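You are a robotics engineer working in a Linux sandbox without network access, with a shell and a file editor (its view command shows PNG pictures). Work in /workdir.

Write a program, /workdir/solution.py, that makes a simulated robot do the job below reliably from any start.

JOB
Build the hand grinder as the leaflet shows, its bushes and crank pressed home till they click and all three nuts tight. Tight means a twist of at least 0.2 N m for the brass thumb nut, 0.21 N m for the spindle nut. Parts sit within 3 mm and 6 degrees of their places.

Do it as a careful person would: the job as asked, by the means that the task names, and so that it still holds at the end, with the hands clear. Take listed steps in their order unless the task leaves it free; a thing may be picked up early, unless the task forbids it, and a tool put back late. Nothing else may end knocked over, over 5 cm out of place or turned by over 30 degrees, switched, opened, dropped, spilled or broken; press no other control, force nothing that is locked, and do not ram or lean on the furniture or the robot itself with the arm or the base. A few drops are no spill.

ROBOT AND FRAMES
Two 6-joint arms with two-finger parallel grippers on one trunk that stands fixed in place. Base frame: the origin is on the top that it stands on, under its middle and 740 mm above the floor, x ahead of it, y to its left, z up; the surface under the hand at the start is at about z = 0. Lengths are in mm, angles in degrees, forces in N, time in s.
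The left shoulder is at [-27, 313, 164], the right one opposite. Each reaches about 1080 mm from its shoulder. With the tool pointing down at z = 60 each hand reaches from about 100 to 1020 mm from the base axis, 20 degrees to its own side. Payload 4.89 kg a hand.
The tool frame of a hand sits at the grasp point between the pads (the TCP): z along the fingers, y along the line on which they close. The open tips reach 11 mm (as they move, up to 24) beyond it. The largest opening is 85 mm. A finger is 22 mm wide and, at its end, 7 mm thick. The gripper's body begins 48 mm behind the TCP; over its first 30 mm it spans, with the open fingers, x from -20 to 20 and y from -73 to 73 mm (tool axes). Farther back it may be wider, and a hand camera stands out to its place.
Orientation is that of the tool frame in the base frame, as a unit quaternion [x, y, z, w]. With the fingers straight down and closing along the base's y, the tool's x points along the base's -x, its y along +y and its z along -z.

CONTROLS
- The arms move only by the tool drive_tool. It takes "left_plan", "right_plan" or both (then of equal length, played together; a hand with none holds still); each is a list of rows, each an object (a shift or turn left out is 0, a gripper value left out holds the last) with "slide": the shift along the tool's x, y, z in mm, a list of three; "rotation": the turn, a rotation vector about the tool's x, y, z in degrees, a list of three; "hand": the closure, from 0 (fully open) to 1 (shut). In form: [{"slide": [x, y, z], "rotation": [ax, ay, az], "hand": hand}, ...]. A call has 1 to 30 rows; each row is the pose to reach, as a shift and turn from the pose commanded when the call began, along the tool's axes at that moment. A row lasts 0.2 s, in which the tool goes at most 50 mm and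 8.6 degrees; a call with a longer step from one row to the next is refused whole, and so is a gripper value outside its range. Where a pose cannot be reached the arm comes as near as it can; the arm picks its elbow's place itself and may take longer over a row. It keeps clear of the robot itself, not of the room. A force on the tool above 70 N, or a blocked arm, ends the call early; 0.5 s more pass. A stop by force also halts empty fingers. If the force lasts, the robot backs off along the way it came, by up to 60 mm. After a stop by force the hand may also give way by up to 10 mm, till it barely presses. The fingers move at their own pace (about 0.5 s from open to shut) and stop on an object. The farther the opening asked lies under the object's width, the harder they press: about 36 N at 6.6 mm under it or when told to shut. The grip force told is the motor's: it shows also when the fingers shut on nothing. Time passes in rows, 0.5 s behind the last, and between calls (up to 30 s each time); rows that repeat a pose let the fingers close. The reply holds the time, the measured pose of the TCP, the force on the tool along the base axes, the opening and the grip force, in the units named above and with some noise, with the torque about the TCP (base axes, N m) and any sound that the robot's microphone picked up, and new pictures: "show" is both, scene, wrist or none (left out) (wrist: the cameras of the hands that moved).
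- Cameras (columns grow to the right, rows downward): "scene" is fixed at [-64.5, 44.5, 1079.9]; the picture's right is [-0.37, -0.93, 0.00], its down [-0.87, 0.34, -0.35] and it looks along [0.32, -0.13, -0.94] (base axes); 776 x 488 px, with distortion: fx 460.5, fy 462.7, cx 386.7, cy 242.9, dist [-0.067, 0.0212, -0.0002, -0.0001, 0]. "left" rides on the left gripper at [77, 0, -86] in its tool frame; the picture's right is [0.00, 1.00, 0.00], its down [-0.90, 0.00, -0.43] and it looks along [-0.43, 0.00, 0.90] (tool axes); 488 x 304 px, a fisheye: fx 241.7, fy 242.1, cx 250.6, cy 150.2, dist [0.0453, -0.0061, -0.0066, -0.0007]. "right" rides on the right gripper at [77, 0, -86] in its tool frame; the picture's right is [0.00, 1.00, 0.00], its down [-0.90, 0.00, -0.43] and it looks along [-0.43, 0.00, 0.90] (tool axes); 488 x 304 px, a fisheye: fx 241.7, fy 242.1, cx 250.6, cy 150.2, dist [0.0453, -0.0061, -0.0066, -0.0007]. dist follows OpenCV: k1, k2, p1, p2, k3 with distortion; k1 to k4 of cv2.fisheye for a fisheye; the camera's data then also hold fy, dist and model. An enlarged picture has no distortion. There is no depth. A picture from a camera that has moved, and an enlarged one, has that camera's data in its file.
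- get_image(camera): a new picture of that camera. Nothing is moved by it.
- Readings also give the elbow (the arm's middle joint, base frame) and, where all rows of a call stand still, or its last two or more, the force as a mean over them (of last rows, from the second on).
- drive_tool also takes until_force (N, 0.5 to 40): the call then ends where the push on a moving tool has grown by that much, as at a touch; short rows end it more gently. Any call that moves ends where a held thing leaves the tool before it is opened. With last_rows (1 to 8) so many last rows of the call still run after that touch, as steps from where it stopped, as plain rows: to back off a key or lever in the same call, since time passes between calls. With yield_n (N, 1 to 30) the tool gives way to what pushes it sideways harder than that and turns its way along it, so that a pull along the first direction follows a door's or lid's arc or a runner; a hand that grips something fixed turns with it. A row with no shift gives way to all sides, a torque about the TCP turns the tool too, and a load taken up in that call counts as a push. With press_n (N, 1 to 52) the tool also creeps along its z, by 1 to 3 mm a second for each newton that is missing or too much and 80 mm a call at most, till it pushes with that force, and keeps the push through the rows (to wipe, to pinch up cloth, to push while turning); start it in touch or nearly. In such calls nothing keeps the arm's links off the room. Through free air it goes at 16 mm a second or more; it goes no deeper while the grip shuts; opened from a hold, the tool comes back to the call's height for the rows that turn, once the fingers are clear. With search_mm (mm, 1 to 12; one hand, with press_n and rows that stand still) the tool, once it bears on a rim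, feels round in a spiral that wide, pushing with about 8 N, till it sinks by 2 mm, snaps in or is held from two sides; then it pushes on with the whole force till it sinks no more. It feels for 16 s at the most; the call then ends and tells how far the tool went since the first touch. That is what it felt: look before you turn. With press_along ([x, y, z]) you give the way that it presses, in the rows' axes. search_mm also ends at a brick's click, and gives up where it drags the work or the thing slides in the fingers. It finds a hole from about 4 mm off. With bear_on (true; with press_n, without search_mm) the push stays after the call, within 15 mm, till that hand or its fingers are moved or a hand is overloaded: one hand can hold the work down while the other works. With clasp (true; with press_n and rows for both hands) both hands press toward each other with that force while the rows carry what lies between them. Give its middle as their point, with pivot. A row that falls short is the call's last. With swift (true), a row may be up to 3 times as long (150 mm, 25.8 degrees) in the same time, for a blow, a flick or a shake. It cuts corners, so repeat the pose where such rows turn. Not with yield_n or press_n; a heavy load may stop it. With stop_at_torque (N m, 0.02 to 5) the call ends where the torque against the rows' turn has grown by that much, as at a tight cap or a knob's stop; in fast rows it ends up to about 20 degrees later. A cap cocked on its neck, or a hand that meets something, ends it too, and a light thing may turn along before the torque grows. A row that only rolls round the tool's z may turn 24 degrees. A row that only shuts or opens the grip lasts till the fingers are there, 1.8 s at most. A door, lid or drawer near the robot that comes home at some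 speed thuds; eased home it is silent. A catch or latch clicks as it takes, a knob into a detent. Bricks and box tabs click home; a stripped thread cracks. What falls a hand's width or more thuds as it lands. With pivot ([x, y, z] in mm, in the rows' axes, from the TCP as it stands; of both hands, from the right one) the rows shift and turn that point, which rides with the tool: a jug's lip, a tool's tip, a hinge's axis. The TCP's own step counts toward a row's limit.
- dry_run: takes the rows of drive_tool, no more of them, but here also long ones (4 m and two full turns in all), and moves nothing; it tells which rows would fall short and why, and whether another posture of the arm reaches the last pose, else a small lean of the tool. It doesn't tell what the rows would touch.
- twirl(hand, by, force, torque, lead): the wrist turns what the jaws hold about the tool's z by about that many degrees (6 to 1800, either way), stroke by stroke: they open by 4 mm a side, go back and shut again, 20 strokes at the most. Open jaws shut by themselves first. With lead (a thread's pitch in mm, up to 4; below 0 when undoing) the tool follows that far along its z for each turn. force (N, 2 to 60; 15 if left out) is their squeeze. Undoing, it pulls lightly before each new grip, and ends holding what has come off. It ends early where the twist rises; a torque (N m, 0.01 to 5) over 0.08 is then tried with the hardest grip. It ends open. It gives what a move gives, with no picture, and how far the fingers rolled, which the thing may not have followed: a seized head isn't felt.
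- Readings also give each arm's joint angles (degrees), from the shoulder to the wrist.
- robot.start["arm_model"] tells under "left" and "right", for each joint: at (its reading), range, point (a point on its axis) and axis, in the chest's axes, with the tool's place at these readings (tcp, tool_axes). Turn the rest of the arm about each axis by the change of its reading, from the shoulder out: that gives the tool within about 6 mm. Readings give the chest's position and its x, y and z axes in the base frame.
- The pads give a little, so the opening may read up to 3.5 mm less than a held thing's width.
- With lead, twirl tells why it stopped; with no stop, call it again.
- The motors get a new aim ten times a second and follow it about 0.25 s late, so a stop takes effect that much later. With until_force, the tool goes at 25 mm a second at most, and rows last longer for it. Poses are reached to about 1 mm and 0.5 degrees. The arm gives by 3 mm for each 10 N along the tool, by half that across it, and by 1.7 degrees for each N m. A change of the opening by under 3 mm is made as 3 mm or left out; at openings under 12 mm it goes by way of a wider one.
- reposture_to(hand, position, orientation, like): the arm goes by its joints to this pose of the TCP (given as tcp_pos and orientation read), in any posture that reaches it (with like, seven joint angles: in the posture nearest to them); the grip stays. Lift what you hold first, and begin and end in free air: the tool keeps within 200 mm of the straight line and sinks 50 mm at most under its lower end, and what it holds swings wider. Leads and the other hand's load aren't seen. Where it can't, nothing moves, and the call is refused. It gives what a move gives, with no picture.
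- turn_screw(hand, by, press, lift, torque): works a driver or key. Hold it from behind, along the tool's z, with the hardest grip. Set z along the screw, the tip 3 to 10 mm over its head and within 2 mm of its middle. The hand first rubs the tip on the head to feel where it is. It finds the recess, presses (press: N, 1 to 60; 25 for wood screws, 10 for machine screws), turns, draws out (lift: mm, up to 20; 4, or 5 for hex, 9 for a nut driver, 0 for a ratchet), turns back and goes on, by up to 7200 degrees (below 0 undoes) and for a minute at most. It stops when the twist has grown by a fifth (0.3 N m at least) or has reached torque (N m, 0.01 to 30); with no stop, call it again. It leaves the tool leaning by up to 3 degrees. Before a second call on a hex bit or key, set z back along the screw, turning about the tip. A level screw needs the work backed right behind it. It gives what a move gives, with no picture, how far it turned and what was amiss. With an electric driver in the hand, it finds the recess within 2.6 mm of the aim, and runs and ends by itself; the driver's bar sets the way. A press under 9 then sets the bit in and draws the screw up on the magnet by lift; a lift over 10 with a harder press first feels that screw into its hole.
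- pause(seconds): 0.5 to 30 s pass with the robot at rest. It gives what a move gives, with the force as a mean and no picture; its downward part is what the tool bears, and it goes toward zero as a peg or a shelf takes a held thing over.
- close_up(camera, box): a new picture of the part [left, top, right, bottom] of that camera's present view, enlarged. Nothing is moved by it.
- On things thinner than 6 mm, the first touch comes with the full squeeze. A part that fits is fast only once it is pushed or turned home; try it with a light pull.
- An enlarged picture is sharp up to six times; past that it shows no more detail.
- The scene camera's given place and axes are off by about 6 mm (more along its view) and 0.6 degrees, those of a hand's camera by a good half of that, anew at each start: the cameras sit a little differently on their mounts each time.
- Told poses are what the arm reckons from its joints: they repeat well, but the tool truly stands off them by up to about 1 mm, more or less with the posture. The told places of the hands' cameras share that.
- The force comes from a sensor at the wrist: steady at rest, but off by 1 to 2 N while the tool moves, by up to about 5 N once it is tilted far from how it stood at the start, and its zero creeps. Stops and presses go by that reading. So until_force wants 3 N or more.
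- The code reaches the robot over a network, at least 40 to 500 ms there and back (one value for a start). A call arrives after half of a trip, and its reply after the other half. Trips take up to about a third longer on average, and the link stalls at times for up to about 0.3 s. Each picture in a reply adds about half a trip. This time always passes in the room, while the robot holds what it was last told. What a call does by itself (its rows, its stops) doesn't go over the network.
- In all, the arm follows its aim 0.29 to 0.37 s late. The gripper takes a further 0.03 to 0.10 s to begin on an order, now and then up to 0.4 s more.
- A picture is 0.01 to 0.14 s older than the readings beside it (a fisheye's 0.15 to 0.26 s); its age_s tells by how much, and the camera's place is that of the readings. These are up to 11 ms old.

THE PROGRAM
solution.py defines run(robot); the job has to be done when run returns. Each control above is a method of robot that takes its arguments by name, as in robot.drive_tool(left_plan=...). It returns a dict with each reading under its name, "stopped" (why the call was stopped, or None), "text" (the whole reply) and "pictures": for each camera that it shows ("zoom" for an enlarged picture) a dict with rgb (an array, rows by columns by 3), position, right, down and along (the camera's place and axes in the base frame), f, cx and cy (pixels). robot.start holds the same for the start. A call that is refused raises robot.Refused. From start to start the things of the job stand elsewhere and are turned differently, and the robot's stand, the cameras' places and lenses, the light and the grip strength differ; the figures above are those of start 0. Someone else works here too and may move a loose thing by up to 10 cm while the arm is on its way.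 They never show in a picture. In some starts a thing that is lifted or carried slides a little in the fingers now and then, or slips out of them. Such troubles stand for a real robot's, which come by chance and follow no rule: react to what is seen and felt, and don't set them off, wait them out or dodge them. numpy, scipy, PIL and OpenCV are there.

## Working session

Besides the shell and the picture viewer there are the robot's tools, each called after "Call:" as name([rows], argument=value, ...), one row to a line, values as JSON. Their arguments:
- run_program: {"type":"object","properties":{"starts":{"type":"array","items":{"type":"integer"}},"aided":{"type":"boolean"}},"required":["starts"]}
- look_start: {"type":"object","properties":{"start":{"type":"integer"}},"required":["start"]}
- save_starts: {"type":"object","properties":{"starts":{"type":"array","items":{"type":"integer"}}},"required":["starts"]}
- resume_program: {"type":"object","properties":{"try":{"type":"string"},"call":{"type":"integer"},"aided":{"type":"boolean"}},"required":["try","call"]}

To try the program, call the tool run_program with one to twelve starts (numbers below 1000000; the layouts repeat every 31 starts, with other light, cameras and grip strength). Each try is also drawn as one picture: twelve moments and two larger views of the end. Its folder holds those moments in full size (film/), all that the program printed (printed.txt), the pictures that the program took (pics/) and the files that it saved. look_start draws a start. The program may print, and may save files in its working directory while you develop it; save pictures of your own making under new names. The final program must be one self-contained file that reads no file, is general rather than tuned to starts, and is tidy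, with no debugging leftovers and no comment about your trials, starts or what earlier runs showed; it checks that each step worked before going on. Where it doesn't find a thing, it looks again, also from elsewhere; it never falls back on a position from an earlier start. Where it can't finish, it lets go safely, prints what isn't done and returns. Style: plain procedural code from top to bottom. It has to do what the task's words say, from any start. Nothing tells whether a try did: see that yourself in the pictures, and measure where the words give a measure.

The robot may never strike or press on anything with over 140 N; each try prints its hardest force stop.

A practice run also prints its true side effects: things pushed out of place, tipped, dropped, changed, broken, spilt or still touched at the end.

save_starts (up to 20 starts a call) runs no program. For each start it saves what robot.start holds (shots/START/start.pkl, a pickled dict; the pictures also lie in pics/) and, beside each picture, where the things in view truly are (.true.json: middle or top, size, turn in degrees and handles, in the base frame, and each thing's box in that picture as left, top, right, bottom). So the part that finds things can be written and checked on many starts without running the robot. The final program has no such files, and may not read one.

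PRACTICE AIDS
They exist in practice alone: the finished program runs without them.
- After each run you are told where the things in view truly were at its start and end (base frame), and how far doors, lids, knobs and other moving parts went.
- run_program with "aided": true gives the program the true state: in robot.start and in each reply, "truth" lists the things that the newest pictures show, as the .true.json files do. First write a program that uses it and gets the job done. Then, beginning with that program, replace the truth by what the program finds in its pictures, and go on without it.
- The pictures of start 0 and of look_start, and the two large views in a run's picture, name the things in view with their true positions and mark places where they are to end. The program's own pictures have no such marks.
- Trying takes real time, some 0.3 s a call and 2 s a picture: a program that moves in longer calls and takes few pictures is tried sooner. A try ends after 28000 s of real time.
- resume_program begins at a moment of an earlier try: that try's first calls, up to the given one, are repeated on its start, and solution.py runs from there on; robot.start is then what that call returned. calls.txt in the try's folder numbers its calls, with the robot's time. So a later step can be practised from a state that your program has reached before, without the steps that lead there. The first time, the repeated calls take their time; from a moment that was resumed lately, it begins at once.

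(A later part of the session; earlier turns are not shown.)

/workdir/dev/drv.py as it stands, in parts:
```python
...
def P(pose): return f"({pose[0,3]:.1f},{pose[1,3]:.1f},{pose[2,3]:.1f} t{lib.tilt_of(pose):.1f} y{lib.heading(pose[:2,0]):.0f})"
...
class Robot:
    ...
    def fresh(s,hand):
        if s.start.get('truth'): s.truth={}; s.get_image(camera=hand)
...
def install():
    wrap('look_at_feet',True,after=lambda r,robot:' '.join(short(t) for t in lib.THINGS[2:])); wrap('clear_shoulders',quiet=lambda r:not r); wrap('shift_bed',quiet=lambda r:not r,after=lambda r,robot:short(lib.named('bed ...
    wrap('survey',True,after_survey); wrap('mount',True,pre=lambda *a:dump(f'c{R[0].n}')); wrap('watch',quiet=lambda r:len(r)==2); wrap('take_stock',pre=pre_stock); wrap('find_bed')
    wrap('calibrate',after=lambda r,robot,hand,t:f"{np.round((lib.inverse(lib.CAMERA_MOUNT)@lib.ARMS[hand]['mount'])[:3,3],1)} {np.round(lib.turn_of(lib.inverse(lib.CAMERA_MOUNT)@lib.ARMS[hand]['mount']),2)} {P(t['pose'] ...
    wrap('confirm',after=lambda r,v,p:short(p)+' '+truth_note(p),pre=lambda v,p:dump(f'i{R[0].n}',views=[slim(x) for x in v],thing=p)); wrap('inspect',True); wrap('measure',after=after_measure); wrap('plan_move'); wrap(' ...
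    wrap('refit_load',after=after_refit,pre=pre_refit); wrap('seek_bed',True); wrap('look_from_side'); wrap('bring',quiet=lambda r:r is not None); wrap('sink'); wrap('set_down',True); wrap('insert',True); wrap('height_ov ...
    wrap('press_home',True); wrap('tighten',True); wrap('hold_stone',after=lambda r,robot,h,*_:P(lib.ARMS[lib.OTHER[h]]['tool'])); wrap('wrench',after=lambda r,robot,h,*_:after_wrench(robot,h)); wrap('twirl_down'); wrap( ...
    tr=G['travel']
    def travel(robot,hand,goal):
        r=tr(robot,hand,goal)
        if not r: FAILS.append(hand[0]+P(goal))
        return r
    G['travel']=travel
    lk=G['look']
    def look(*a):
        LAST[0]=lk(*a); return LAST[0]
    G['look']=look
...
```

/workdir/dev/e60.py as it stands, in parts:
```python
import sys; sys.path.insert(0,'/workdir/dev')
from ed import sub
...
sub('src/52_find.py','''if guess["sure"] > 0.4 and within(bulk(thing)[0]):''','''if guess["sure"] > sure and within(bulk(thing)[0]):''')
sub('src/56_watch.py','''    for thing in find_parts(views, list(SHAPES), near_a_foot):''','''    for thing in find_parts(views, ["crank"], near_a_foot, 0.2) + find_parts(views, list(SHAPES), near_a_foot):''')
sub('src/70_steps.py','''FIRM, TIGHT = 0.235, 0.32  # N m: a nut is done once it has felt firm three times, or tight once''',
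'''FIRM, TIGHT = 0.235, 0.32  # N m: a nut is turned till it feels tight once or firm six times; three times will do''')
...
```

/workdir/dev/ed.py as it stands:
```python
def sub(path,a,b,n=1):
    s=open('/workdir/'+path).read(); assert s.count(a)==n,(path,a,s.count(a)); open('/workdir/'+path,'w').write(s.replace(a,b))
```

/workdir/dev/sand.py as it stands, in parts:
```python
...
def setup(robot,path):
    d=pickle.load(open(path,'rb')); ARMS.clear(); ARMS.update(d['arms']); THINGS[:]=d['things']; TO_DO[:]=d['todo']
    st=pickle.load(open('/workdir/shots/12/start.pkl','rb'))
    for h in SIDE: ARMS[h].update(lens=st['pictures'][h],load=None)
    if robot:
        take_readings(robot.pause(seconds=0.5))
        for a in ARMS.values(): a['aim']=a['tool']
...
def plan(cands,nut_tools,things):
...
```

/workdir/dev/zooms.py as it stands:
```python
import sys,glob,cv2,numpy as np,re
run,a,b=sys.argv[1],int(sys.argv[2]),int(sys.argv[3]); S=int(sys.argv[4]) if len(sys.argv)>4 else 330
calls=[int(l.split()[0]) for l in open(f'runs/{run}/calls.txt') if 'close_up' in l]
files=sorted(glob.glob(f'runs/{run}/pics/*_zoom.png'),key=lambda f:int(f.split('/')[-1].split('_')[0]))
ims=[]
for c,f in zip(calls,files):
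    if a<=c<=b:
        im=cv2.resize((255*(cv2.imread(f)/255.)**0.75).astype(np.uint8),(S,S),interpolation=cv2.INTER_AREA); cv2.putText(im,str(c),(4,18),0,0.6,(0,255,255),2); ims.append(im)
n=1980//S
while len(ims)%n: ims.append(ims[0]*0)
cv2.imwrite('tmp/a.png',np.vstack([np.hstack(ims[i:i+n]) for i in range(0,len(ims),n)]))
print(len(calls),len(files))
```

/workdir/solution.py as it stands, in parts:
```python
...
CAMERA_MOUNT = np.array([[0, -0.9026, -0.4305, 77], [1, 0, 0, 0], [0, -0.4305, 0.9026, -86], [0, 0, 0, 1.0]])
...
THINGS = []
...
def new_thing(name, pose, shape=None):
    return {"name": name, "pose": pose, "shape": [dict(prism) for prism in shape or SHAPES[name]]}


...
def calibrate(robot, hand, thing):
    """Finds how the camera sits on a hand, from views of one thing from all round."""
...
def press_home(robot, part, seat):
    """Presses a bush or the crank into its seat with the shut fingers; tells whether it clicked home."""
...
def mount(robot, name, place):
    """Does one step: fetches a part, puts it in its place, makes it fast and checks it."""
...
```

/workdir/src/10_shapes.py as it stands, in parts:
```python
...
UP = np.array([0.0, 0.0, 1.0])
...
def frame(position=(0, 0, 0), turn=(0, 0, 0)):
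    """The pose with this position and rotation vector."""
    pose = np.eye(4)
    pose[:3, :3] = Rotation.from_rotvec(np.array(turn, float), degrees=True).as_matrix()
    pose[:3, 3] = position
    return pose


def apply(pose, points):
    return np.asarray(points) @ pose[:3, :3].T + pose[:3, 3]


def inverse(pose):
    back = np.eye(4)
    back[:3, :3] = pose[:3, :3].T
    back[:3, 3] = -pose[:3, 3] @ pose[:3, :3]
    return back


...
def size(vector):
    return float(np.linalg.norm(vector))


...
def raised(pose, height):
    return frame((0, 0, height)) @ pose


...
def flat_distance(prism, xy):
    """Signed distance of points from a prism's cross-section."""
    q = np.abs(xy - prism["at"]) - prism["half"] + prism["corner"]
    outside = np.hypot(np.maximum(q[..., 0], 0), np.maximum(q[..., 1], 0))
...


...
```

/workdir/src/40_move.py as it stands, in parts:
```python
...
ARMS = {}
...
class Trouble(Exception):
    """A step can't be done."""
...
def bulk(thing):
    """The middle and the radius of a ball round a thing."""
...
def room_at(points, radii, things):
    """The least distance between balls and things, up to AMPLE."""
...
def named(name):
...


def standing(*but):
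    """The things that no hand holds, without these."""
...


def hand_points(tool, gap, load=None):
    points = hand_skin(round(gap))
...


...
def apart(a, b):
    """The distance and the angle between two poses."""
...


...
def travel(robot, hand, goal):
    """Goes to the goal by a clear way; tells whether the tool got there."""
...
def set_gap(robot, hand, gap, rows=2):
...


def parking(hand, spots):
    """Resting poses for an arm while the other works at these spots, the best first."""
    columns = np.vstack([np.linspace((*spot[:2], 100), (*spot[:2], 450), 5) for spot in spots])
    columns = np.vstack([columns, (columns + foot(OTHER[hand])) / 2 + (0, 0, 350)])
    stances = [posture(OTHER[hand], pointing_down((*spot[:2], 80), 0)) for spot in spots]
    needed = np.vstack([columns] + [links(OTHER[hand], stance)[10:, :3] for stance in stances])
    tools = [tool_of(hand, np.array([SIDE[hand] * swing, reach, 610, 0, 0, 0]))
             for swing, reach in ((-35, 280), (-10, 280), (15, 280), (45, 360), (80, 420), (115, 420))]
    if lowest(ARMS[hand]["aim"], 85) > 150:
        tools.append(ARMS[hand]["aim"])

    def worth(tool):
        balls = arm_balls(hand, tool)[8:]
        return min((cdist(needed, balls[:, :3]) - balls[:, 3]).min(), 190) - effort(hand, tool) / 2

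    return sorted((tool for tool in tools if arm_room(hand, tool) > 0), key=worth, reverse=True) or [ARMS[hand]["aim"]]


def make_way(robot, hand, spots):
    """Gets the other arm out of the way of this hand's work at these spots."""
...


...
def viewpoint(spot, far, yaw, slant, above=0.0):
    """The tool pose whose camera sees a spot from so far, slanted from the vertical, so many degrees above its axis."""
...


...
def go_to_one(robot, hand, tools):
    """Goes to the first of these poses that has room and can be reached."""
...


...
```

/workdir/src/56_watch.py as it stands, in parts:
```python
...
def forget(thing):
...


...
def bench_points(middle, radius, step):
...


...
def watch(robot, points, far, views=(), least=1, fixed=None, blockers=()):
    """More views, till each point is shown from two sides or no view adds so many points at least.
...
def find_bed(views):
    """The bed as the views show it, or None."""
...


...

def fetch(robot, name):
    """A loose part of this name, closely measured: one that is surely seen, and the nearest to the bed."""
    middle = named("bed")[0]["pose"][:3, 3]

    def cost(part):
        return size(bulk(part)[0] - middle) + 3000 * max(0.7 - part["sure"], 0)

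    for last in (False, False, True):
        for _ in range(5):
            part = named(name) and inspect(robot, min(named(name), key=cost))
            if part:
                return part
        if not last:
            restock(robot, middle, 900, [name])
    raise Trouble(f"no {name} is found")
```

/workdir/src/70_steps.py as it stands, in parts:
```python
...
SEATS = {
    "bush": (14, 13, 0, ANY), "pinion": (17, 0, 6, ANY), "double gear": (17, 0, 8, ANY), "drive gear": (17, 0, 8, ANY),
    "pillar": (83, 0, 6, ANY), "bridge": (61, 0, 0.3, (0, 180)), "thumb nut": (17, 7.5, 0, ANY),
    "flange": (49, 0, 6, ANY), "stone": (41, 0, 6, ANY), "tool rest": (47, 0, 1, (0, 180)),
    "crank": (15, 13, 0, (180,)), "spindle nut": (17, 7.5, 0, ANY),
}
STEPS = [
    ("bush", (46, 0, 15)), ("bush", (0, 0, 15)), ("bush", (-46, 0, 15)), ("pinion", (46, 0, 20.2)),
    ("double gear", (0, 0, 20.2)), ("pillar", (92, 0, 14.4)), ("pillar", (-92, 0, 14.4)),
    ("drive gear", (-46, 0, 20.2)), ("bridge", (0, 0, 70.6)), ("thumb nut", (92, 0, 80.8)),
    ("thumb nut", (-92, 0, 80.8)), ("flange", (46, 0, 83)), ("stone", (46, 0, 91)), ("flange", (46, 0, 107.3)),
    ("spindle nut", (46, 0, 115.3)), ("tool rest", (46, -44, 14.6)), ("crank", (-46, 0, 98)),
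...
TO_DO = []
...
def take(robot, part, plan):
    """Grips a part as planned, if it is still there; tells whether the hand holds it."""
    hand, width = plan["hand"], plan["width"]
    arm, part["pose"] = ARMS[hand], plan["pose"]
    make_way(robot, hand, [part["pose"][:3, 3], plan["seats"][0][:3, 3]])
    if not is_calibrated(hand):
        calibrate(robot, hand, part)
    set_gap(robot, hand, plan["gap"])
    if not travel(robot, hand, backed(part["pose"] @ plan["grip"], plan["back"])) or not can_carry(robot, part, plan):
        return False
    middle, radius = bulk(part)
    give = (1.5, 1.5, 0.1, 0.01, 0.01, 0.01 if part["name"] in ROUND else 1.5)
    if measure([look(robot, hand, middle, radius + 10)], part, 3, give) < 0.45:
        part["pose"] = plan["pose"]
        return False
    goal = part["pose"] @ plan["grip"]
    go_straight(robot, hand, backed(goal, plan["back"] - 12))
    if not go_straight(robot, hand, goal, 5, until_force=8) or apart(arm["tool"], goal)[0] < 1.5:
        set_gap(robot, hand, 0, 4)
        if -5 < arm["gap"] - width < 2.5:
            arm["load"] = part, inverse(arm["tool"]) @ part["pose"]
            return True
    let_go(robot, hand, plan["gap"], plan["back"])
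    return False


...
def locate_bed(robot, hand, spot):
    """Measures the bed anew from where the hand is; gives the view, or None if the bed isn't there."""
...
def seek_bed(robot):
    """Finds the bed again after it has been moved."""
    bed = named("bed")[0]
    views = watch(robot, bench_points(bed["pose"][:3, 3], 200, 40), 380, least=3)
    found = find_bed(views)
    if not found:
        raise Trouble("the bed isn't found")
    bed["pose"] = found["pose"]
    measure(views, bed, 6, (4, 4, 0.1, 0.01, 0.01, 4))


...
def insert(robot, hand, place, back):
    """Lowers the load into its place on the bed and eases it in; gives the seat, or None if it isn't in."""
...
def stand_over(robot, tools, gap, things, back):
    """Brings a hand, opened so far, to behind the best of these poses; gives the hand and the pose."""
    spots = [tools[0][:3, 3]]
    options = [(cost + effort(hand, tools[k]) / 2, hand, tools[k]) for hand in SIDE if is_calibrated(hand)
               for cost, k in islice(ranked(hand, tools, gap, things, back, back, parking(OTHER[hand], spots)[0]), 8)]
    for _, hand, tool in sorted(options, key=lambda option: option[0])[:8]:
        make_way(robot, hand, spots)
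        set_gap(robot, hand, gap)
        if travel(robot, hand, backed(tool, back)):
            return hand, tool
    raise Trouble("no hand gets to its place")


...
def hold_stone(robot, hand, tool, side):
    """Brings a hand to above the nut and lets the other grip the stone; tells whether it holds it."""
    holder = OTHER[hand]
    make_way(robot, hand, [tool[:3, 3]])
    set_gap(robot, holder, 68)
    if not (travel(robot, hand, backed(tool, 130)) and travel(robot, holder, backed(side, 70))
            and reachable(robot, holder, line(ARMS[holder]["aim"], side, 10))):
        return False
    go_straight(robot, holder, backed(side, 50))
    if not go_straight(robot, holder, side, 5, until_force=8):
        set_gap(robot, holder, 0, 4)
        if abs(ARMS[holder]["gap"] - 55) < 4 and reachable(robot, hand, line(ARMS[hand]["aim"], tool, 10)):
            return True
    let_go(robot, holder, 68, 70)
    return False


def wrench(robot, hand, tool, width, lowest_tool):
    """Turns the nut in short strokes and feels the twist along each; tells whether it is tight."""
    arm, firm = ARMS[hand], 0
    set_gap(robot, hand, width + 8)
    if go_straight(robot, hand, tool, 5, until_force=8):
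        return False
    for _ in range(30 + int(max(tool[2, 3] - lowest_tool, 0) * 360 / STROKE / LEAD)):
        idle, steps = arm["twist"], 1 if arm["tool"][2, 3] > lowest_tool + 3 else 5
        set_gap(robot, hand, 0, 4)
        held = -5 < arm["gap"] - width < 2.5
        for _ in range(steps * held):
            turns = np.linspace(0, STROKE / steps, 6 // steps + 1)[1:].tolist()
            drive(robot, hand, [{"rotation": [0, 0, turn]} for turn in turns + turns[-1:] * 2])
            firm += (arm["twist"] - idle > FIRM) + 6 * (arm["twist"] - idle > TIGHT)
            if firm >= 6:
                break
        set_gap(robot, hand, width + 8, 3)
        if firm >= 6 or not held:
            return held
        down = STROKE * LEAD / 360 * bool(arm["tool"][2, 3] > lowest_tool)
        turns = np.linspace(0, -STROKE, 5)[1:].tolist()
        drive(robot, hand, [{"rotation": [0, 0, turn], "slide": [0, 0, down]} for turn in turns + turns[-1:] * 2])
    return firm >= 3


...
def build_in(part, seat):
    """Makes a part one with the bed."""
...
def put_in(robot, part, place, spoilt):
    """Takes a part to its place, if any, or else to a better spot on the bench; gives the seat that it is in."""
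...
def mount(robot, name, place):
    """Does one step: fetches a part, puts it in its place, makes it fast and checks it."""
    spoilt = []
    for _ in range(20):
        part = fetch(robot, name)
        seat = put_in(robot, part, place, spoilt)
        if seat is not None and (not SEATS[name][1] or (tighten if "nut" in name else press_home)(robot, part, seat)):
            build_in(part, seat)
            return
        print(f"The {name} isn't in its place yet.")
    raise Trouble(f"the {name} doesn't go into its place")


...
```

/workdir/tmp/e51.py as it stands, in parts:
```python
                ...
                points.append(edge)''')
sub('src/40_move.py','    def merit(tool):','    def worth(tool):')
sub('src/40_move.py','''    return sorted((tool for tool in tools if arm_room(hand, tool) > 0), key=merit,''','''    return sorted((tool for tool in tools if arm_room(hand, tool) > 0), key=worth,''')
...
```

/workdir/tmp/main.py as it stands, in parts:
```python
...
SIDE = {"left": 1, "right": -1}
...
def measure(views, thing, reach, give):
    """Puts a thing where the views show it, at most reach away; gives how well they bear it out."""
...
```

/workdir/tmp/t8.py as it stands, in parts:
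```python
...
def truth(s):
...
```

```bash
cd /workdir; cat src/60_grasp.py; grep -n "def hand_shape" -A22 src/*.py | cut -d- -f3- | cut -c1-150; grep -n '"bed"' -A6 src/10_shapes.py | cut -c1-160
```

```text
# ------------------------------------------------------------------ planning grips
# A hold is a stretch of a part that the pads may close on, at a place along the part's x. Its floor is
# how low the fingers may come, and its turns are those that the hand may have about it.

ANY = tuple(range(0, 360, 15))


def hold(floor, low, high, width, cost=0.0, x=0.0, turns=(0,)):
    return {"floor": floor, "low": low, "high": high, "width": width, "cost": cost, "x": x, "turns": turns}


HOLDS = {
    "bush": [hold(14.8, 14.4, 22, 22.6), hold(1.2, 0, 7, 15.2, 30)],
    "pinion": [hold(63, 62, 110, 8), hold(31, 29.5, 49.6, 20, 5)],
    "double gear": [hold(50, 49.6, 66.5, 14), hold(29, 28, 42, 30, 40)],
    "drive gear": [hold(51, 49.6, 77, 14)],
    "pillar": [hold(30, 0, 56, 18), hold(18, 0, 56, 18, 5)],
    "bridge": [hold(1.2, 0, 9.8, 32, turns=(0, 180))],
    "flange": [hold(1.2, 0.5, 7.5, 34)],
    "thumb nut": [hold(4, 3.4, 14, 26.6)],
    "stone": [hold(4, 0.5, 15.6, 56)],
    "tool rest": [hold(72, 75.2, 83.8, 40, turns=(90, 270)), hold(72, 75.2, 83.8, 24, 10, turns=(0, 180)),
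                  hold(50, 0, 75, 9, 20, turns=(0, 180)), hold(50, 0, 75, 14, 20, turns=(90, 270))],
    "crank": [hold(6, 0, 20.8, 22, turns=(0, 180)), hold(34, 32, 50, 18, 20, 40, ANY)],
    "spindle nut": [hold(3.5, 3.4, 15, 30.6)],
}
REVERSIBLE = ("pillar", "flange", "stone", "bridge")
RACKED = ("pinion", "double gear", "drive gear", "pillar", "crank")  # they are lifted well clear of hole or peg
PITCHES = (0, 12, 25, 38, 50, 62, 76, 90, 104, 118, 130, 142, 155, 168, 180)


def top_of(name):
    return max(prism["high"] for prism in SHAPES[name])


def upside_down(name):
    return frame((0, 0, top_of(name)), (180, 0, 0))


def grip_pose(floor, width, pitch, beyond=11.0):
    """The tool's pose on an upright axis, with the finger tips down to the floor and so far beyond the axis."""
    side = np.sign(pitch) * (11 * np.cos(np.radians(pitch)) - beyond)
    return (pointing_down((side, 0, floor + 11 * abs(np.sin(np.radians(pitch)))), 0, pitch)
            @ frame((0, 0, -tip_reach(width))))


def backed(tool, far):
    return tool @ frame((0, 0, -far))


@lru_cache(maxsize=None)
def grips(name, pitch):
    """The ways to hold a part with the tool at this angle to its axis: cost, pose, width and way of approach."""
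    found, alone = [], [new_thing(name, np.eye(4))]
    for grip, beyond in product(HOLDS[name], (11,) if pitch % 180 == 0 else (17, 14, 11, 7.5, 5)):
        width, pose = grip["width"], grip_pose(grip["floor"], grip["width"], pitch, beyond)
        if abs(pitch) > 90:
            floor = top_of(name) - grip["high"] + 1.2
            pose = upside_down(name) @ grip_pose(floor, width, np.sign(pitch) * 180 - pitch, beyond)
        axis = np.arange(grip["low"], grip["high"], 0.5)[:, None] * UP
        on_pad = [apply(inverse(pose), axis + (error, 0, 0)) - (0, 0, tip_reach(width) - 18.5) for error in (-1.5, 1.5)]
        touch = min(np.all(np.abs(points) < (10.5, 1, 18), axis=1).sum() / 2 for points in on_pad)
        for turn in grip["turns"] if touch >= 3 else ():
            tool, back = frame((grip["x"], 0, 0), (0, 0, turn)) @ pose, 0
            room = room_at(hand_points(tool, width + 2), 0, alone)
            while 0.4 < room < 20:
                back += 8
                room = room_at(hand_points(backed(tool, back), width + 12), 0, alone)
            found += [(grip["cost"] + 80 / touch, tool, width, back)] * bool(room >= 20)
    return sorted(found, key=lambda grip: grip[0])


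def stance_cost(hand, tool, gap, things, other=None):
    """How bad a pose is for the hand; infinite where it has no room."""
    points = hand_points(tool, gap)
    room = room_at(points, 0, things) if points[:, 2].min() > 0.5 else 0
    free = arm_room(hand, tool, other) if room > 0.3 else -1
    return np.inf if free < 0 else 150 / (room + 2) + 150 / (free + 8) + abs(posture(hand, tool)[5]) / 40


def ranked(hand, tools, gap, things, back, rise, other=None):
    """Costs and numbers of the poses that the hand can come to along its z and from above, the best first."""
    for cost, k in sorted((stance_cost(hand, tool, gap, things, other), k) for k, tool in enumerate(tools)):
        ways = [backed(tools[k], back / 2), backed(tools[k], back), raised(tools[k], rise / 2), raised(tools[k], rise)]
        if cost < np.inf and all(stance_cost(hand, tool, gap, things, other) < np.inf for tool in ways):
            yield cost, k


def tilt_of(pose):
    return float(np.degrees(np.arccos(np.clip(pose[2, 2], -1, 1))))


def untried(hand, tool, spoilt):
    """Whether a grip differs enough from the spoilt ones, each a hand, a pose and how far to keep from that."""
    return not any(hand == used and max(apart(tool, tried)) < far for used, tried, far in spoilt)


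def plan_move(part, seats, rise, spoilt, fall=0.0):
    """The best hand and grip, of those not spoilt, to bring a part to one of the seats, or None.

    The part comes to the seat from rise above it, and may be let go with fall still to go.
    """
    name, things, best = part["name"], standing(part), {"cost": np.inf}
    spots = [part["pose"][:3, 3], seats[0][:3, 3]]
    others = {hand: parking(OTHER[hand], spots)[0] for hand in SIDE}
    poses = [part["pose"]]
    if name in REVERSIBLE:
        poses = [pose for pose in (part["pose"], part["pose"] @ upside_down(name)) if pose[2, 2] > -0.2]
    options = []
    for pose, hand, pitch in product(poses, SIDE, sorted({*PITCHES, *np.negative(PITCHES[1:-1])})):
        leans = np.abs(abs(pitch) - np.array([tilt_of(pose), tilt_of(seats[0])]))
        cost = (leans / 2 + leans ** 2 / 100).sum() + size(spots[0] - foot(hand)) / 60
        cost += 40 * (not is_calibrated(hand)) + 20 * sum(hand == used for used, _, _ in spoilt)
        if leans.max() < 91 and max(size(spot - foot(hand)) for spot in spots) < 1100:
            options.append((cost, pose, hand, pitch))
    for bound, pose, hand, pitch in sorted(options, key=lambda option: option[0]):
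        for cost, grip, width, back in grips(name, pitch):
            if bound + cost + 12 > best["cost"]:
                break
            turns = heading(pose[2, :2]) + np.array(ANY) if name in ROUND else (0,)
            tools = [tool for tool in (pose @ frame(turn=(0, 0, turn)) @ grip for turn in turns)
                     if abs(tool[2, 1]) < 0.2 and tool[2, 2] < 0.1 and untried(hand, tool, spoilt)]
            for taking, k in islice(ranked(hand, tools, width + 12, things, back, 50, others[hand]), 1):
                ends = [raised(seat, fall) @ grip for seat in seats]
                placing = next(ranked(hand, ends, width + 7, things, back, rise, others[hand]), [np.inf])[0]
                cost += bound + taking + placing
                if cost < best["cost"]:
                    held = inverse(pose) @ tools[k]
                    best = {"cost": cost, "hand": hand, "pose": pose, "grip": held, "width": width, "gap": width + 12,
                            "back": back, "lift": (46 if name in RACKED else 24) * UP, "rise": rise, "ends": ends,
                            "seats": [seat @ grip @ inverse(held) for seat in seats]}
    return best if best["cost"] < np.inf else None


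def free_places(part, rest):
    """Poses for a part that rests this way, on free spots of the bench near the bed and between the arms."""
    middle, things = named("bed")[0]["pose"][:3, 3], standing(part)
    radius = np.hypot(*apply(rest, part_skin(part["name"]))[:, :2].T).max()
    spots = [spot * (1, 1, 0) for spot in bench_points(middle, 420, 30)
             if spot[0] > 120 and min(size(spot - foot(hand)) for hand in SIDE) > 270]

    def cost(spot):
        room = room_at(spot[None] + np.array([[5], [60]]) * UP, radius + 15, things)
        far = size(spot - middle) / 2 + max(size(spot - foot(hand)) for hand in SIDE) / 3
        return np.inf if room < 0 else far - 4 * room

    chosen = []
    for value, spot in sorted(((cost(spot), spot) for spot in spots), key=lambda pair: pair[0]):
        if value < np.inf and len(chosen) < 4 and all(size(spot - other) > 100 for other in chosen):
            chosen.append(spot)
    return [frame(spot, (0, 0, yaw)) @ rest for spot in chosen for yaw in range(0, 360, 30)]


def pinches(part):
    """All the ways to pinch a part as it lies, from above, as tool poses by their widths."""
    pose, found = part["pose"], {}
    points = apply(pose, skin(part["shape"], 2))
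    across = [axis for axis in (*pose[:3, :3].T, np.cross(pose[:3, 2], UP)) if abs(axis[2]) < 0.3 * size(axis)]
    yaws = {round(heading(axis) + side) % 360 for axis in across for side in (-90, 90)}
    yaws = ANY if part["name"] in ROUND and abs(pose[2, 2]) > 0.96 else yaws
    spots = [(*prism["at"], z) for prism in solids(part["shape"])
             for z in np.linspace(prism["low"], prism["high"], 3 + 2 * int((prism["high"] - prism["low"]) / 16))[1:-1]]
    for spot, yaw, pitch, short in product(spots, yaws, (0, 25, -25, 45, -45, 62, -62), (15, 20)):
        tool = pointing_down(apply(pose, spot), yaw, pitch) @ frame((0, 0, -short))
        tool = raised(tool, max(points[:, 2].min() + 1.2 - lowest(tool, 20), 0))
        x, y, z = apply(inverse(tool), points).T
        inner, outer = (y[(np.abs(x) < 11 + rim) & (np.abs(z - 5) < 18.5 + rim)] for rim in (-2, 1.5))
        if len(inner) and np.abs(outer).max() < min(inner.max(), -inner.min(), 33) + 1.5:
            found.setdefault(round(np.ptp(inner) + 1.5), []).append(tool)
    return found


def plan_drag(part, spoilt):
    """A plan that takes a part wherever the fingers get at it, and puts it down as it lies on a free spot."""
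    middle, points, best = bulk(part)[0], apply(part["pose"], part_skin(part["name"])), {"cost": np.inf}
    places = free_places(part, grounded(part["name"], frame(-middle) @ part["pose"]))
    for (width, tools), hand in product(pinches(part).items(), SIDE) if places else ():
        other = parking(OTHER[hand], [middle, places[0][:3, 3]])[0]
        tools = [tool for tool in tools if untried(hand, tool, spoilt)]
        for cost, k in islice(ranked(hand, tools, width + 5, standing(), 50, 0, other), 12):
            grip, lift = inverse(part["pose"]) @ tools[k], -50 * tools[k][:3, 2]
            cost += size(tools[k][:2, 3] - middle[:2]) / 2 + size(middle - foot(hand)) / 60
            cost -= 10 * min(0, *(room_at(points + share * lift, 0, standing(part)) for share in (0.2, 0.4, 0.7)))
            if cost < best["cost"] and any(ranked(hand, places @ grip, width + 7, standing(part), 50, 30, other)):
                best = {"cost": cost, "hand": hand, "pose": part["pose"], "grip": grip, "width": width,
                        "gap": width + 5, "back": 50, "lift": lift, "rise": 30, "ends": places @ grip, "seats": places}
    return best if best["cost"] < np.inf else None


def plan_relay(part, spoilt):
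    """A plan that brings a part to a better place on the bench, and as near to upright as can be."""
    name = part["name"]
    for tilt, spin in RESTS[name]:
        places = tilt < tilt_of(part["pose"]) + 15 and free_places(part, resting(name, tilt, spin))
        plan = places and plan_move(part, places, 30, spoilt, 7 * (0 < tilt < 180))
        if plan:
            return plan
    return plan_drag(part, spoilt)
src/20_arm.py:15:def hand_shape(gap):
    """The palm, fingers and links of a hand, in the tool frame."""
    tip, inner = tip_reach(gap), gap / 2
    shape = [bar(19, 20, -62, -48, "grey"), bar(19, 42, -100, -62, "grey")]
    for side in (-1, 1):
        shape += [bar(11, 3.5, tip - 37.5, tip, "grey", y=side * (inner + 3.5)),
                  bar(8, 3, tip - 40, tip - 6, "grey", y=side * (inner + 9.5)),
                  bar(14, 9.5, tip - 44, tip - 37.5, "grey", y=side * (inner + 10.5))]
        for k in range(5):
            inside = inner + 1 + (6 - inner) * k / 4.5
            outside = inner + 33 + (38 - inner) * min(k / 3.5, 1) * (inner < 38)
            low, high = np.array([k + 1, k]) / 5 * (-50 - tip) + tip - 44
            shape.append(bar(15.5 if k == 0 else 19.5, (outside - inside) / 2, low, high, "grey",
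                             y=side * (outside + inside) / 2))
    return shape


SIDE = {"left": 1, "right": -1}
OTHER = {"left": "right", "right": "left"}
SHOULDER, UPPER_ARM, FOREARM, WRIST_ASIDE, WRIST_AHEAD, TOOL_LENGTH = 164.0, 425.0, 392.0, 134.0, 100.0, 242.0
HOUSING, HOUSING_ASIDE = 90.0, 140.0  # a ball round the shoulder's housing, which swings low over the bench
BULKY = np.repeat([0, 58, 0], [31, 7, 6])  # the radii with which the links at the forearm's end keep off things

80:    "bed": [bar(109.8, 50.8, 0, 14, "green", y=-9, corner=12), bar(35.3, 9.1, 13.9, 14, "pale", -40, -47),
81-            bar(11, 8.5, 14, 61.5, "green", 46, -44), bar(7.4, 5, 14, 60.7, "bore", 46, -44)]
82-    + [rod(13.9, 14, 29, "green", x) for x in (-46, 0, 46)]
83-    + [rod(8.1, 14, 28.5, "bore", x) for x in (-46, 0, 46)]
84-    + [rod(4, 14, 95.5, "grey", x) for x in (-92, 92)],
85-    "bush": [rod(7.6, 0, 14.4, "orange"), rod(11.3, 14.4, 22, "orange"), rod(5.25, 0, 21.3, "bore")],
86-    "pinion": [rod(4.9, 0, 17, "grey"), wheel(14, 17, 29.5, "grey"), rod(9.9, 29.5, 49.6, "grey"),
```

```bash
cd /workdir; cat > dev/e61.py <<'E'
import sys; sys.path.insert(0,'/workdir/dev')
from ed import sub
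sub('src/40_move.py','''def parking(hand, spots):''','''def ready_hand(robot, hand, gap):
    """Sets the opening of an empty hand, after lifting it away from whatever the fingers would meet."""
    arm = ARMS[hand]
    for rise in range(0, 150, 25):
        tool = raised(arm["aim"], rise)
        swept = np.vstack([hand_points(tool, between) for between in np.linspace(arm["gap"], gap, 6)])
        if room_at(swept, 0, standing()) > 4 and (not rise or travel(robot, hand, tool)):
            break
    set_gap(robot, hand, gap)


def parking(hand, spots):''')
sub('src/70_steps.py','''    set_gap(robot, hand, plan["gap"])
''','''    ready_hand(robot, hand, plan["gap"])
''')
sub('src/70_steps.py','''        make_way(robot, hand, spots)
        set_gap(robot, hand, gap)
''','''        make_way(robot, hand, spots)
        ready_hand(robot, hand, gap)
''')
sub('src/70_steps.py','''    set_gap(robot, holder, 68)
''','''    ready_hand(robot, holder, 68)
''')
sub('src/70_steps.py','''        set_gap(robot, hand, width + 8)
        if hold_stone''','''        ready_hand(robot, hand, width + 8)
        if hold_stone''')
sub('src/70_steps.py','''    """Finds the bed again after it has been moved."""
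    bed = named("bed")[0]
    views = watch(robot, bench_points(bed["pose"][:3, 3], 200, 40), 380, least=3)
    found = find_bed(views)
    if not found:
        raise Trouble("the bed isn't found")
    bed["pose"] = found["pose"]
    measure(views, bed, 6, (4, 4, 0.1, 0.01, 0.01, 4))
''','''    """Finds the bed again after it has been moved; the loose parts on it have gone along."""
    bed = named("bed")[0]
    views = watch(robot, bench_points(bed["pose"][:3, 3], 200, 40), 380, least=3)
    found, before = find_bed(views), inverse(bed["pose"])
    if not found:
        raise Trouble("the bed isn't found")
    bed["pose"] = found["pose"]
    measure(views, bed, 6, (4, 4, 0.1, 0.01, 0.01, 4))
    for part in standing():
        if part["name"] in SEATS and flat_distance(bed["shape"][0], apply(before, bulk(part)[0])[:2]) < 0:
            part["pose"] = bed["pose"] @ before @ part["pose"]


def check_bed(robot):
    """Looks whether the bed still stands where it did, and seeks it if it doesn't."""
    middle = named("bed")[0]["pose"][:3, 3] + 30 * UP
    hands = sorted(filter(is_calibrated, SIDE), key=lambda hand: size(ARMS[hand]["aim"][:3, 3] - middle))
    for hand, slant in product(hands, (25, 45)):
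        tools = [viewpoint(middle, far, yaw, slant, 14) for far, yaw in product((240, 300), range(0, 360, 30))]
        make_way(robot, hand, [middle])
        if go_to_one(robot, hand, sorted(tools, key=partial(effort, hand))) and locate_bed(robot, hand, middle):
            return
    seek_bed(robot)
''')
sub('src/70_steps.py','''    spoilt = []
    for _ in range(20):
        part = fetch(robot, name)
        seat = put_in(robot, part, place, spoilt)
        if seat is not None and (not SEATS[name][1] or (tighten if "nut" in name else press_home)(robot, part, seat)):
            build_in(part, seat)
            return
        print(f"The {name} isn't in its place yet.")
''','''    spoilt, rest = [], SEATS[name][1]
    for attempt in range(20):
        part = fetch(robot, name)
        seat = seat_under(part, place, 3 + rest * (attempt % 2)) if rest else None
        if seat is None:
            seat = put_in(robot, part, place, spoilt)
        if seat is not None and (not rest or (tighten if "nut" in name else press_home)(robot, part, seat)):
            build_in(part, seat)
            return
        print(f"The {name} isn't in its place yet.")
        check_bed(robot)
''')
sub('src/56_watch.py','''def fetch(robot, name):
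    """A loose part of this name, closely measured: one that is surely seen, and the nearest to the bed."""
    middle = named("bed")[0]["pose"][:3, 3]
''','''def seat_under(part, place, limit):
    """The seat at this place of the bed in which a part stands no higher than the limit, or None."""
    local = inverse(named("bed")[0]["pose"]) @ part["pose"]
    near = size(local[:2, 3] - place[:2]) < 5 and -4 < local[2, 3] - place[2] < limit
    seats = (frame(place, (0, 0, turn)) for turn in SEATS[part["name"]][3])
    return next((seat for seat in seats if near and apart(seat, local)[1] < 12), None)


def fetch(robot, name):
    """A loose part of this name, closely measured: one that is surely seen, and the nearest to the bed."""
    middle, filled = named("bed")[0]["pose"][:3, 3], [place for done, place in STEPS[:-len(TO_DO)] if done == name]
''')
sub('src/56_watch.py','''            if part:
                return part
''','''            if part and all(seat_under(part, place, 4) is None for place in filled):
                return part
            forget(part)
''')
E
python dev/e61.py; head -22 src/10_shapes.py; grep -n "def flat_distance" -A8 src/10_shapes.py; cat dev/x2.py; ls runs/059_start183/c*.pkl; grep -n "mount(" runs/059_start183/log.txt | head -5 | cut -c1-100
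```

```text
"""Builds the hand grinder of the leaflet with two arms and their hand cameras.

Lengths are in mm, angles in degrees, poses are 4 x 4 matrices in the base frame.
"""
from functools import lru_cache
from itertools import islice, product

import cv2
import numpy as np
from scipy.ndimage import maximum_filter1d
from scipy.optimize import least_squares
from scipy.signal import find_peaks
from scipy.spatial.distance import cdist
from scipy.spatial.transform import Rotation

# ------------------------------------------------------------------ poses

UP = np.array([0.0, 0.0, 1.0])
BALL = np.array([step / np.linalg.norm(step) for step in np.array(list(product((-1, 0, 1), repeat=3))) if step.any()])


def frame(position=(0, 0, 0), turn=(0, 0, 0)):
112:def flat_distance(prism, xy):
113-    """Signed distance of points from a prism's cross-section."""
114-    q = np.abs(xy - prism["at"]) - prism["half"] + prism["corner"]
115-    outside = np.hypot(np.maximum(q[..., 0], 0), np.maximum(q[..., 1], 0))
116-    return outside + np.minimum(np.maximum(q[..., 0], q[..., 1]), 0) - prism["corner"]
117-
118-
119-def distance(shape, points):
120-    """Signed distance of points (in the shape's frame) from the shape."""
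from sand import *
def yaw_of(robot,h):
    robot.fresh(h); return [(t['name'][:9],t['centre'],t['yaw']) for t in robot.truth.values() if ('thumb' in t['name'] and t['centre'][1]>0) or 'bed' in t['name']]
def main(robot):
    setup(robot,'/workdir/runs/052_start22/c494.pkl'); h='right'; a=ARMS[h]
    bed=named('bed')[0]; seat=frame((-92,0,80.8),(0,0,165))
    for t in named('thumb nut'): forget(t)
    part=new_thing('thumb nut',bed['pose']@seat); part['sure']=1; THINGS.append(part)
    print('start',yaw_of(robot,h))
    for back in (300,190,215):
        r=take_readings(robot.twirl(hand=h,by=-back,force=40,lead=-1.25)); a['aim']=a['tool']
        let_go(robot,h,36,40); print('undone',r['text'][-120:].replace('\n',' '),yaw_of(robot,h))
        print(lib.tighten(robot,part,seat),yaw_of(robot,h),robot.n,flush=True)
        go_straight(robot,h,frame(part['pose'][:3,3]*(1,1,0)+(0,0,112.8)-a['aim'][:3,3])@a['aim'],5,until_force=8)
    let_go(robot,h,36,40)
    true=bed['pose']
    for mv in (frame((15,15,0),(0,0,10)),frame((-30,20,0),(0,0,-20))):
        bed['pose']=true@mv
        try: print('sits',lib.sits(robot,h,part,seat,2.5),P(bed['pose']),P(true),flush=True)
        except Trouble as e: print(e)
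runs/059_start183/c124.pkl
runs/059_start183/c157.pkl
runs/059_start183/c193.pkl
runs/059_start183/c222.pkl
runs/059_start183/c274.pkl
runs/059_start183/c305.pkl
runs/059_start183/c442.pkl
runs/059_start183/c474.pkl
runs/059_start183/c504.pkl
runs/059_start183/c572.pkl
runs/059_start183/c638.pkl
runs/059_start183/c666.pkl
runs/059_start183/c696.pkl
runs/059_start183/c734.pkl
runs/059_start183/c846.pkl
runs/059_start183/c881.pkl
runs/059_start183/c91.pkl
13:[91 174s] mount(bush [46 0 15]) 
36:[124 262s] mount(bush [0 0 15]) 
59:[157 321s] mount(bush [-46 0 15]) 
82:[193 394s] mount(pinion [46 0 20.20]) 
101:[222 443s] mount(double gear [0 0 20.20]) 
```

```bash
cd /workdir; sed -i 's/^from functools import lru_cache$/from functools import lru_cache, partial/' src/10_shapes.py; cat src/*.py | awk 'length>120'
sed -i "s/wrap('seek_bed',True);/wrap('seek_bed',True,after=lambda r,robot:short(lib.named('bed')[0])); wrap('check_bed',True,after=lambda r,robot:short(lib.named('bed')[0])); wrap('seat_under',quiet=lambda r:r is None);/" dev/drv.py
cat > dev/x3.py <<'E'
from sand import *
def bedtruth(robot,h):
    robot.fresh(h); return [(t['name'][:11],t['centre'],t['yaw']) for t in robot.truth.values() if 'bush' in t['name'] or 'bed' in t['name']]
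def prep(robot):
    setup(robot,'/workdir/runs/059_start183/c157.pkl')
    bed=named('bed')[0]; seat=frame((-46,0,15))
    for t in named('bush'): forget(t)
    part=new_thing('bush',raised(bed['pose']@seat,12)); part['sure']=1; THINGS.append(part)
    for a in ARMS.values(): a['mount']=CAMERA_MOUNT; a['woods']=[]
    return bed,seat,part
def a(robot):
    bed,seat,part=prep(robot)
    print(bedtruth(robot,'left'),P(ARMS['left']['tool']),ARMS['left']['gap'])
    print(lib.press_home(robot,part,seat),bedtruth(robot,'left'))
def b(robot):
    bed,seat,part=prep(robot)
    print(P(ARMS['left']['tool']),P(ARMS['right']['tool']))
    for h in SIDE:
        make_way(robot,h,[bed['pose'][:3,3]]); br=named('bridge')[0]; print(lib.calibrate(robot,h,br))
    lib.check_bed(robot); print(P(bed['pose']),P(part['pose']),bedtruth(robot,'right'))
    for x in (0,46):
        ghost=new_thing('bush',bed['pose']@frame((x,0,15))); ghost['sure']=1; THINGS.append(ghost)
    lib.mount(robot,*TO_DO[0]); print(bedtruth(robot,'left'),bedtruth(robot,'right'),robot.n)
E
printf "import sys; sys.path.insert(0,'/workdir/dev')\nimport drv,x3\ndef run(robot): drv.run(robot,x3.a)\n" > solution.py
```

```text
(no output)
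```

Call:
resume_program(try="060_start245", call=294, aided=true)

```text
start 245: the program ran to its end; ended at 549 s after 10 calls; force stops 0; side effects: none; picture: runs/061_start245/film.png
truly, at the start (base frame, mm): grinder bed middle [276.0, -48.0, 49.0], turned -84.0 degrees; drive gear middle [540.0, 319.0, 46.0], turned -162.0 degrees; double gear middle [160.0, 283.0, 34.0], turned -130.0 degrees; pinion spindle middle [116.0, 77.0, 56.0], turned 111.0 degrees; spacer pillar middle [413.0, -221.0, 50.0], turned -87.0 degrees; spacer pillar middle [416.0, -276.0, 50.0], turned -87.0 degrees; bridge bar middle [432.0, 13.0, 5.0], turned -95.0 degrees; steel flange middle [385.0, -140.0, 4.0], turned -103.0 degrees; small grindstone middle [588.0, -337.0, 8.0], turned 102.0 degrees; steel flange middle [267.0, -214.0, 4.0], turned 13.0 degrees; tool rest middle [478.0, -152.0, 42.0], turned 11.0 degrees; bronze bush middle [476.0, 241.0, 11.0], turned 94.0 degrees; bronze bush middle [221.0, 109.0, 11.0], turned -32.0 degrees; bronze bush middle [265.0, 164.0, 11.0], turned -118.0 degrees; brass thumb nut middle [153.0, -81.0, 7.0], turned -19.0 degrees; brass thumb nut middle [191.0, -418.0, 7.0], turned 142.0 degrees
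truly, at the end (base frame, mm): grinder bed middle [276.0, -48.0, 49.0], turned -84.0 degrees; drive gear middle [540.0, 319.0, 46.0], turned -162.0 degrees; double gear middle [160.0, 283.0, 34.0], turned -130.0 degrees; pinion spindle middle [116.0, 77.0, 56.0], turned 111.0 degrees; spacer pillar middle [413.0, -221.0, 50.0], turned -87.0 degrees; spacer pillar middle [416.0, -276.0, 50.0], turned -87.0 degrees; bridge bar middle [432.0, 13.0, 5.0], turned -95.0 degrees; steel flange middle [385.0, -140.0, 4.0], turned -103.0 degrees; small grindstone middle [588.0, -337.0, 8.0], turned 102.0 degrees; steel flange middle [267.0, -214.0, 4.0], turned 13.0 degrees; tool rest middle [478.0, -152.0, 42.0], turned 11.0 degrees; bronze bush middle [280.0, -1.0, 27.0], turned -12.0 degrees; bronze bush middle [290.0, -93.0, 27.0], turned -39.0 degrees; bronze bush middle [285.0, -47.0, 27.0], turned -85.0 degrees; brass thumb nut middle [153.0, -81.0, 7.0], turned -19.0 degrees; brass thumb nut middle [191.0, -418.0, 7.0], turned 142.0 degrees
[('grinder bed', [276.0, -48.0, 49.0], -84.0), ('bronze bush', [280.0, -1.0, 28.0], -12.0), ('bronze bush', [290.0, -93.0, 27.0], -39.0), ('bronze bush', [285.0, -47.0, 27.0], -85.0)] (4.1,857.1,368.7 t179.9 y-65) 34.5
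True [('grinder bed', [276.0, -48.0, 49.0], -84.0), ('bronze bush', [280.0, -1.0, 27.0], -12.0), ('bronze bush', [290.0, -93.0, 27.0], -39.0), ('bronze bush', [285.0, -47.0, 27.0], -85.0)]
todo 15 robot 548s real 221s cpu 2s pics 0
```

```bash
cd /workdir; cut -c1-220 runs/061_start245/log.txt; sed -i 's/x3.a/x3.b/' solution.py
```

```text
[2 534s] press_home(bush(279.4,-0.7,27.0 t0.0 y-84)s1.00 (-46.0,0.0,15.0 t0.0 y0)) 
[8 547s]  drive_tool right {'press_n': 35} p=[279.8, -0.0, 61.7] F=[-7.1, -6.1, 34.8] T=[-0.33, 0.12, 0.06] gap=0.0 ['heard: snap'] 
[9 548s] press_home -> True   
```

Call:
resume_program(try="060_start245", call=305, aided=true)

```text
start 245: the program ran to its end; ended at 1106 s after 288 calls; force stops 0; side effects: none; picture: runs/062_start245/film.png
truly, at the start (base frame, mm): grinder bed middle [276.0, -48.0, 49.0], turned -84.0 degrees; drive gear middle [540.0, 319.0, 46.0], turned -162.0 degrees; double gear middle [160.0, 283.0, 34.0], turned -130.0 degrees; pinion spindle middle [116.0, 77.0, 56.0], turned 111.0 degrees; spacer pillar middle [413.0, -221.0, 50.0], turned -87.0 degrees; spacer pillar middle [416.0, -276.0, 50.0], turned -87.0 degrees; bridge bar middle [432.0, 13.0, 5.0], turned -95.0 degrees; steel flange middle [385.0, -140.0, 4.0], turned -103.0 degrees; small grindstone middle [588.0, -337.0, 8.0], turned 102.0 degrees; steel flange middle [267.0, -214.0, 4.0], turned 13.0 degrees; tool rest middle [478.0, -152.0, 42.0], turned 11.0 degrees; bronze bush middle [476.0, 241.0, 11.0], turned 94.0 degrees; bronze bush middle [221.0, 109.0, 11.0], turned -32.0 degrees; bronze bush middle [265.0, 164.0, 11.0], turned -118.0 degrees; brass thumb nut middle [153.0, -81.0, 7.0], turned -19.0 degrees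; brass thumb nut middle [191.0, -418.0, 7.0], turned 142.0 degrees
truly, at the end (base frame, mm): grinder bed middle [378.0, -163.0, 77.0], turned -171.0 degrees; drive gear middle [540.0, 319.0, 46.0], turned -162.0 degrees; double gear middle [160.0, 283.0, 34.0], turned -130.0 degrees; pinion spindle middle [116.0, 77.0, 56.0], turned 111.0 degrees; spacer pillar middle [413.0, -221.0, 50.0], turned -87.0 degrees; spacer pillar middle [416.0, -276.0, 50.0], turned -87.0 degrees; bridge bar middle [432.0, 13.0, 5.0], turned -95.0 degrees; small grindstone middle [588.0, -337.0, 8.0], turned 102.0 degrees; steel flange middle [267.0, -225.0, 4.0], turned 19.0 degrees; tool rest middle [519.0, -141.0, 32.0], turned -82.0 degrees; bronze bush middle [428.0, -165.0, 72.0], turned -109.0 degrees; bronze bush middle [342.0, -178.0, 43.0], turned -125.0 degrees; bronze bush middle [385.0, -171.0, 57.0], turned -173.0 degrees; brass thumb nut middle [153.0, -81.0, 7.0], turned -19.0 degrees; brass thumb nut middle [191.0, -418.0, 7.0], turned 142.0 degrees; spindle nut middle [278.0, -366.0, 8.0], turned 93.0 degrees
(4.1,857.0,368.6 t179.9 y-65) (279.9,-4.0,99.9 t179.3 y-120)
True
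True
(392.1,-175.9,10.0 t0.0 y-175) (437.9,-171.9,37.0 t0.0 y-175) [('grinder bed', [378.0, -163.0, 77.0], -171.0), ('bronze bush', [428.0, -165.0, 72.0], -109.0), ('bronze bush', [342.0, -178.0, 43.0], -125.0), ('bronze bush', [385.0, -171.0, 57.0], -173.0)]
Traceback (most recent call last):
  File "/workdir/dev/drv.py", line 119, in run
    try: (main or lib.run)(R[0])
         ~~~~~~~~~~~~~~~~~^^^^^^
  File "/workdir/dev/x3.py", line 23, in b
    lib.mount(robot,*TO_DO[0]); print(bedtruth(robot,'left'),bedtruth(robot,'right'),robot.n)
    ~~~~~~~~~^^^^^^^^^^^^^^^^^
  File "/workdir/dev/drv.py", line 68, in g
    try: r=f(*a,**k)
           ~^^^^^^^^
  File "/workdir/tmp/main.py", line 2336, in mount
    part = fetch(robot, name)
  File "/workdir/tmp/main.py", line 1624, in fetch
    raise Trouble(f"no {name} is found")
lib.Trouble: no bush is found

todo 15 robot 1106s real 348s cpu 83s pics 81
```

```bash
cd /workdir; head -30 runs/062_start245/log.txt | cut -c1-250; python dev/zooms.py 062_start245 0 370 280
```

```text
[3 560s] drive_tool right {} p=[381.0, -221.9, 281.1] F=[-0.3, 0.7, -1.2] T=[-0.1, -0.06, -0.02] gap=0.0 ['stopped in row 10 (right hand): the held thing left the tool; the commanded pose is now the measured one'] 
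[25 595s] calibrate(left bridge(431.7,11.6,-0.0 t0.0 y-95)s0.87) -> True [ 2.3  1.1 -5.7] [-0.29  0.07  0.05] (431.5,13.0,-0.0 t0.0 y-95)   !1 travels failed, first r(365.1,-363.0,368.0 t180.0 y165)
[46 629s] calibrate(right bridge(431.5,13.0,-0.0 t0.0 y-95)s0.87) -> True [-1.8  0.9  2.3] [-0.19 -0.07  0.11] (431.7,12.5,-0.0 t0.0 y-95)  
[46 629s] check_bed() 
[49 633s]  measure(1views bed(284.4,-46.5,0.0 t0.0 y-84)s0.91 0 [6]) -> 0.15 (284.4,-46.5,-0.0 t0.0 y-84)  
[49 633s]  measure(1views bed(284.4,-46.5,0.0 t0.0 y-84)s0.91 14 [6]) -> 0.15 (275.7,-55.8,0.0 t0.0 y-84)  
[52 636s]  measure(1views bed(284.4,-46.5,0.0 t0.0 y-84)s0.91 0 [6]) -> 0.14 (284.3,-46.5,-0.0 t0.0 y-83)  
[52 636s]  measure(1views bed(284.4,-46.5,0.0 t0.0 y-84)s0.91 14 [6]) -> 0.13 (274.6,-54.8,-0.1 t0.0 y-84)  
[57 645s]  measure(1views bed(284.4,-46.5,0.0 t0.0 y-84)s0.91 0 [6]) -> 0.15 (284.5,-46.3,-0.0 t0.0 y-84)  
[57 645s]  measure(1views bed(284.4,-46.5,0.0 t0.0 y-84)s0.91 14 [6]) -> 0.16 (271.9,-47.5,0.0 t0.0 y-84)  
[60 648s]  measure(1views bed(284.4,-46.5,0.0 t0.0 y-84)s0.91 0 [6]) -> 0.16 (284.3,-46.2,-0.0 t0.0 y-84)  
[60 648s]  measure(1views bed(284.4,-46.5,0.0 t0.0 y-84)s0.91 14 [6]) -> 0.19 (291.2,-58.2,-0.0 t0.0 y-84)  
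[60 648s]  seek_bed() 
[72 671s]   watch(81pts 380) -> 3views   
[72 671s]   find_bed(3views) -> bed(398.5,-176.0,10.0 t0.0 y-175)s0.63   
[72 671s]   measure(3views bed(398.5,-176.0,10.0 t0.0 y-175)s0.91 6 [6]) -> 0.27 (392.1,-175.9,10.0 t0.0 y-175)  
[72 671s]  seek_bed -> None bed(392.1,-175.9,10.0 t0.0 y-175)s0.91  
[72 671s] check_bed -> None bed(392.1,-175.9,10.0 t0.0 y-175)s0.91 cpu4 
[73 671s] mount(bush [-46 0 15]) 
[73 671s]  inspect(bush(392.1,-175.9,25.0 t0.0 y-175)s1.00) 
[79 680s]    measure(2views bush(370.7,-182.9,37.0 t74.1 y78)s1.00 0 [6]) -> 0.17 (370.7,-182.9,36.6 t73.0 y78)  
[79 680s]    measure(2views bush(370.7,-182.7,35.4 t69.7 y80)s1.00 0 [6]) -> 0.16 (370.6,-182.8,35.2 t69.5 y80)  
[79 680s]    measure(2views bush(374.1,-172.3,30.0 t0.0 y0)s1.00 2 [6]) -> 0.16 (374.6,-173.5,28.9 t0.3 y-0)  
[79 680s]    measure(2views bush(386.1,-175.9,24.0 t0.0 y-175)s1.00 2 [6]) -> 0.32 (385.0,-175.2,24.0 t0.0 y-175)  
[79 680s]    measure(2views bush(362.1,-168.7,0.0 t0.0 y0)s1.00 2 [6]) -> 0.00 (362.1,-168.7,0.0 t0.0 y0)  
[79 680s]    measure(2views bush(368.1,-171.1,7.1 t0.0 y0)s1.00 2 [6]) -> 0.17 (370.0,-170.2,7.1 t0.0 y0)  
[79 680s]    measure(2views bush(374.1,-173.5,22.0 t0.0 y0)s1.00 2 [6]) -> 0.16 (375.6,-173.1,22.0 t0.0 y-0)  
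[79 680s]    measure(2views bush(375.3,-172.3,22.0 t0.0 y0)s1.00 2 [6]) -> 0.16 (375.4,-174.2,22.0 t0.0 y-0)  
[79 680s]    measure(2views bush(372.1,-183.1,37.9 t73.8 y82)s1.00 0 [6]) -> 0.17 (371.8,-182.9,37.5 t73.0 y81)  
[79 680s]    measure(2views bush(372.2,-182.8,37.2 t69.8 y86)s1.00 0 [6]) -> 0.17 (372.0,-182.8,36.6 t68.8 y85)  
145 81
```

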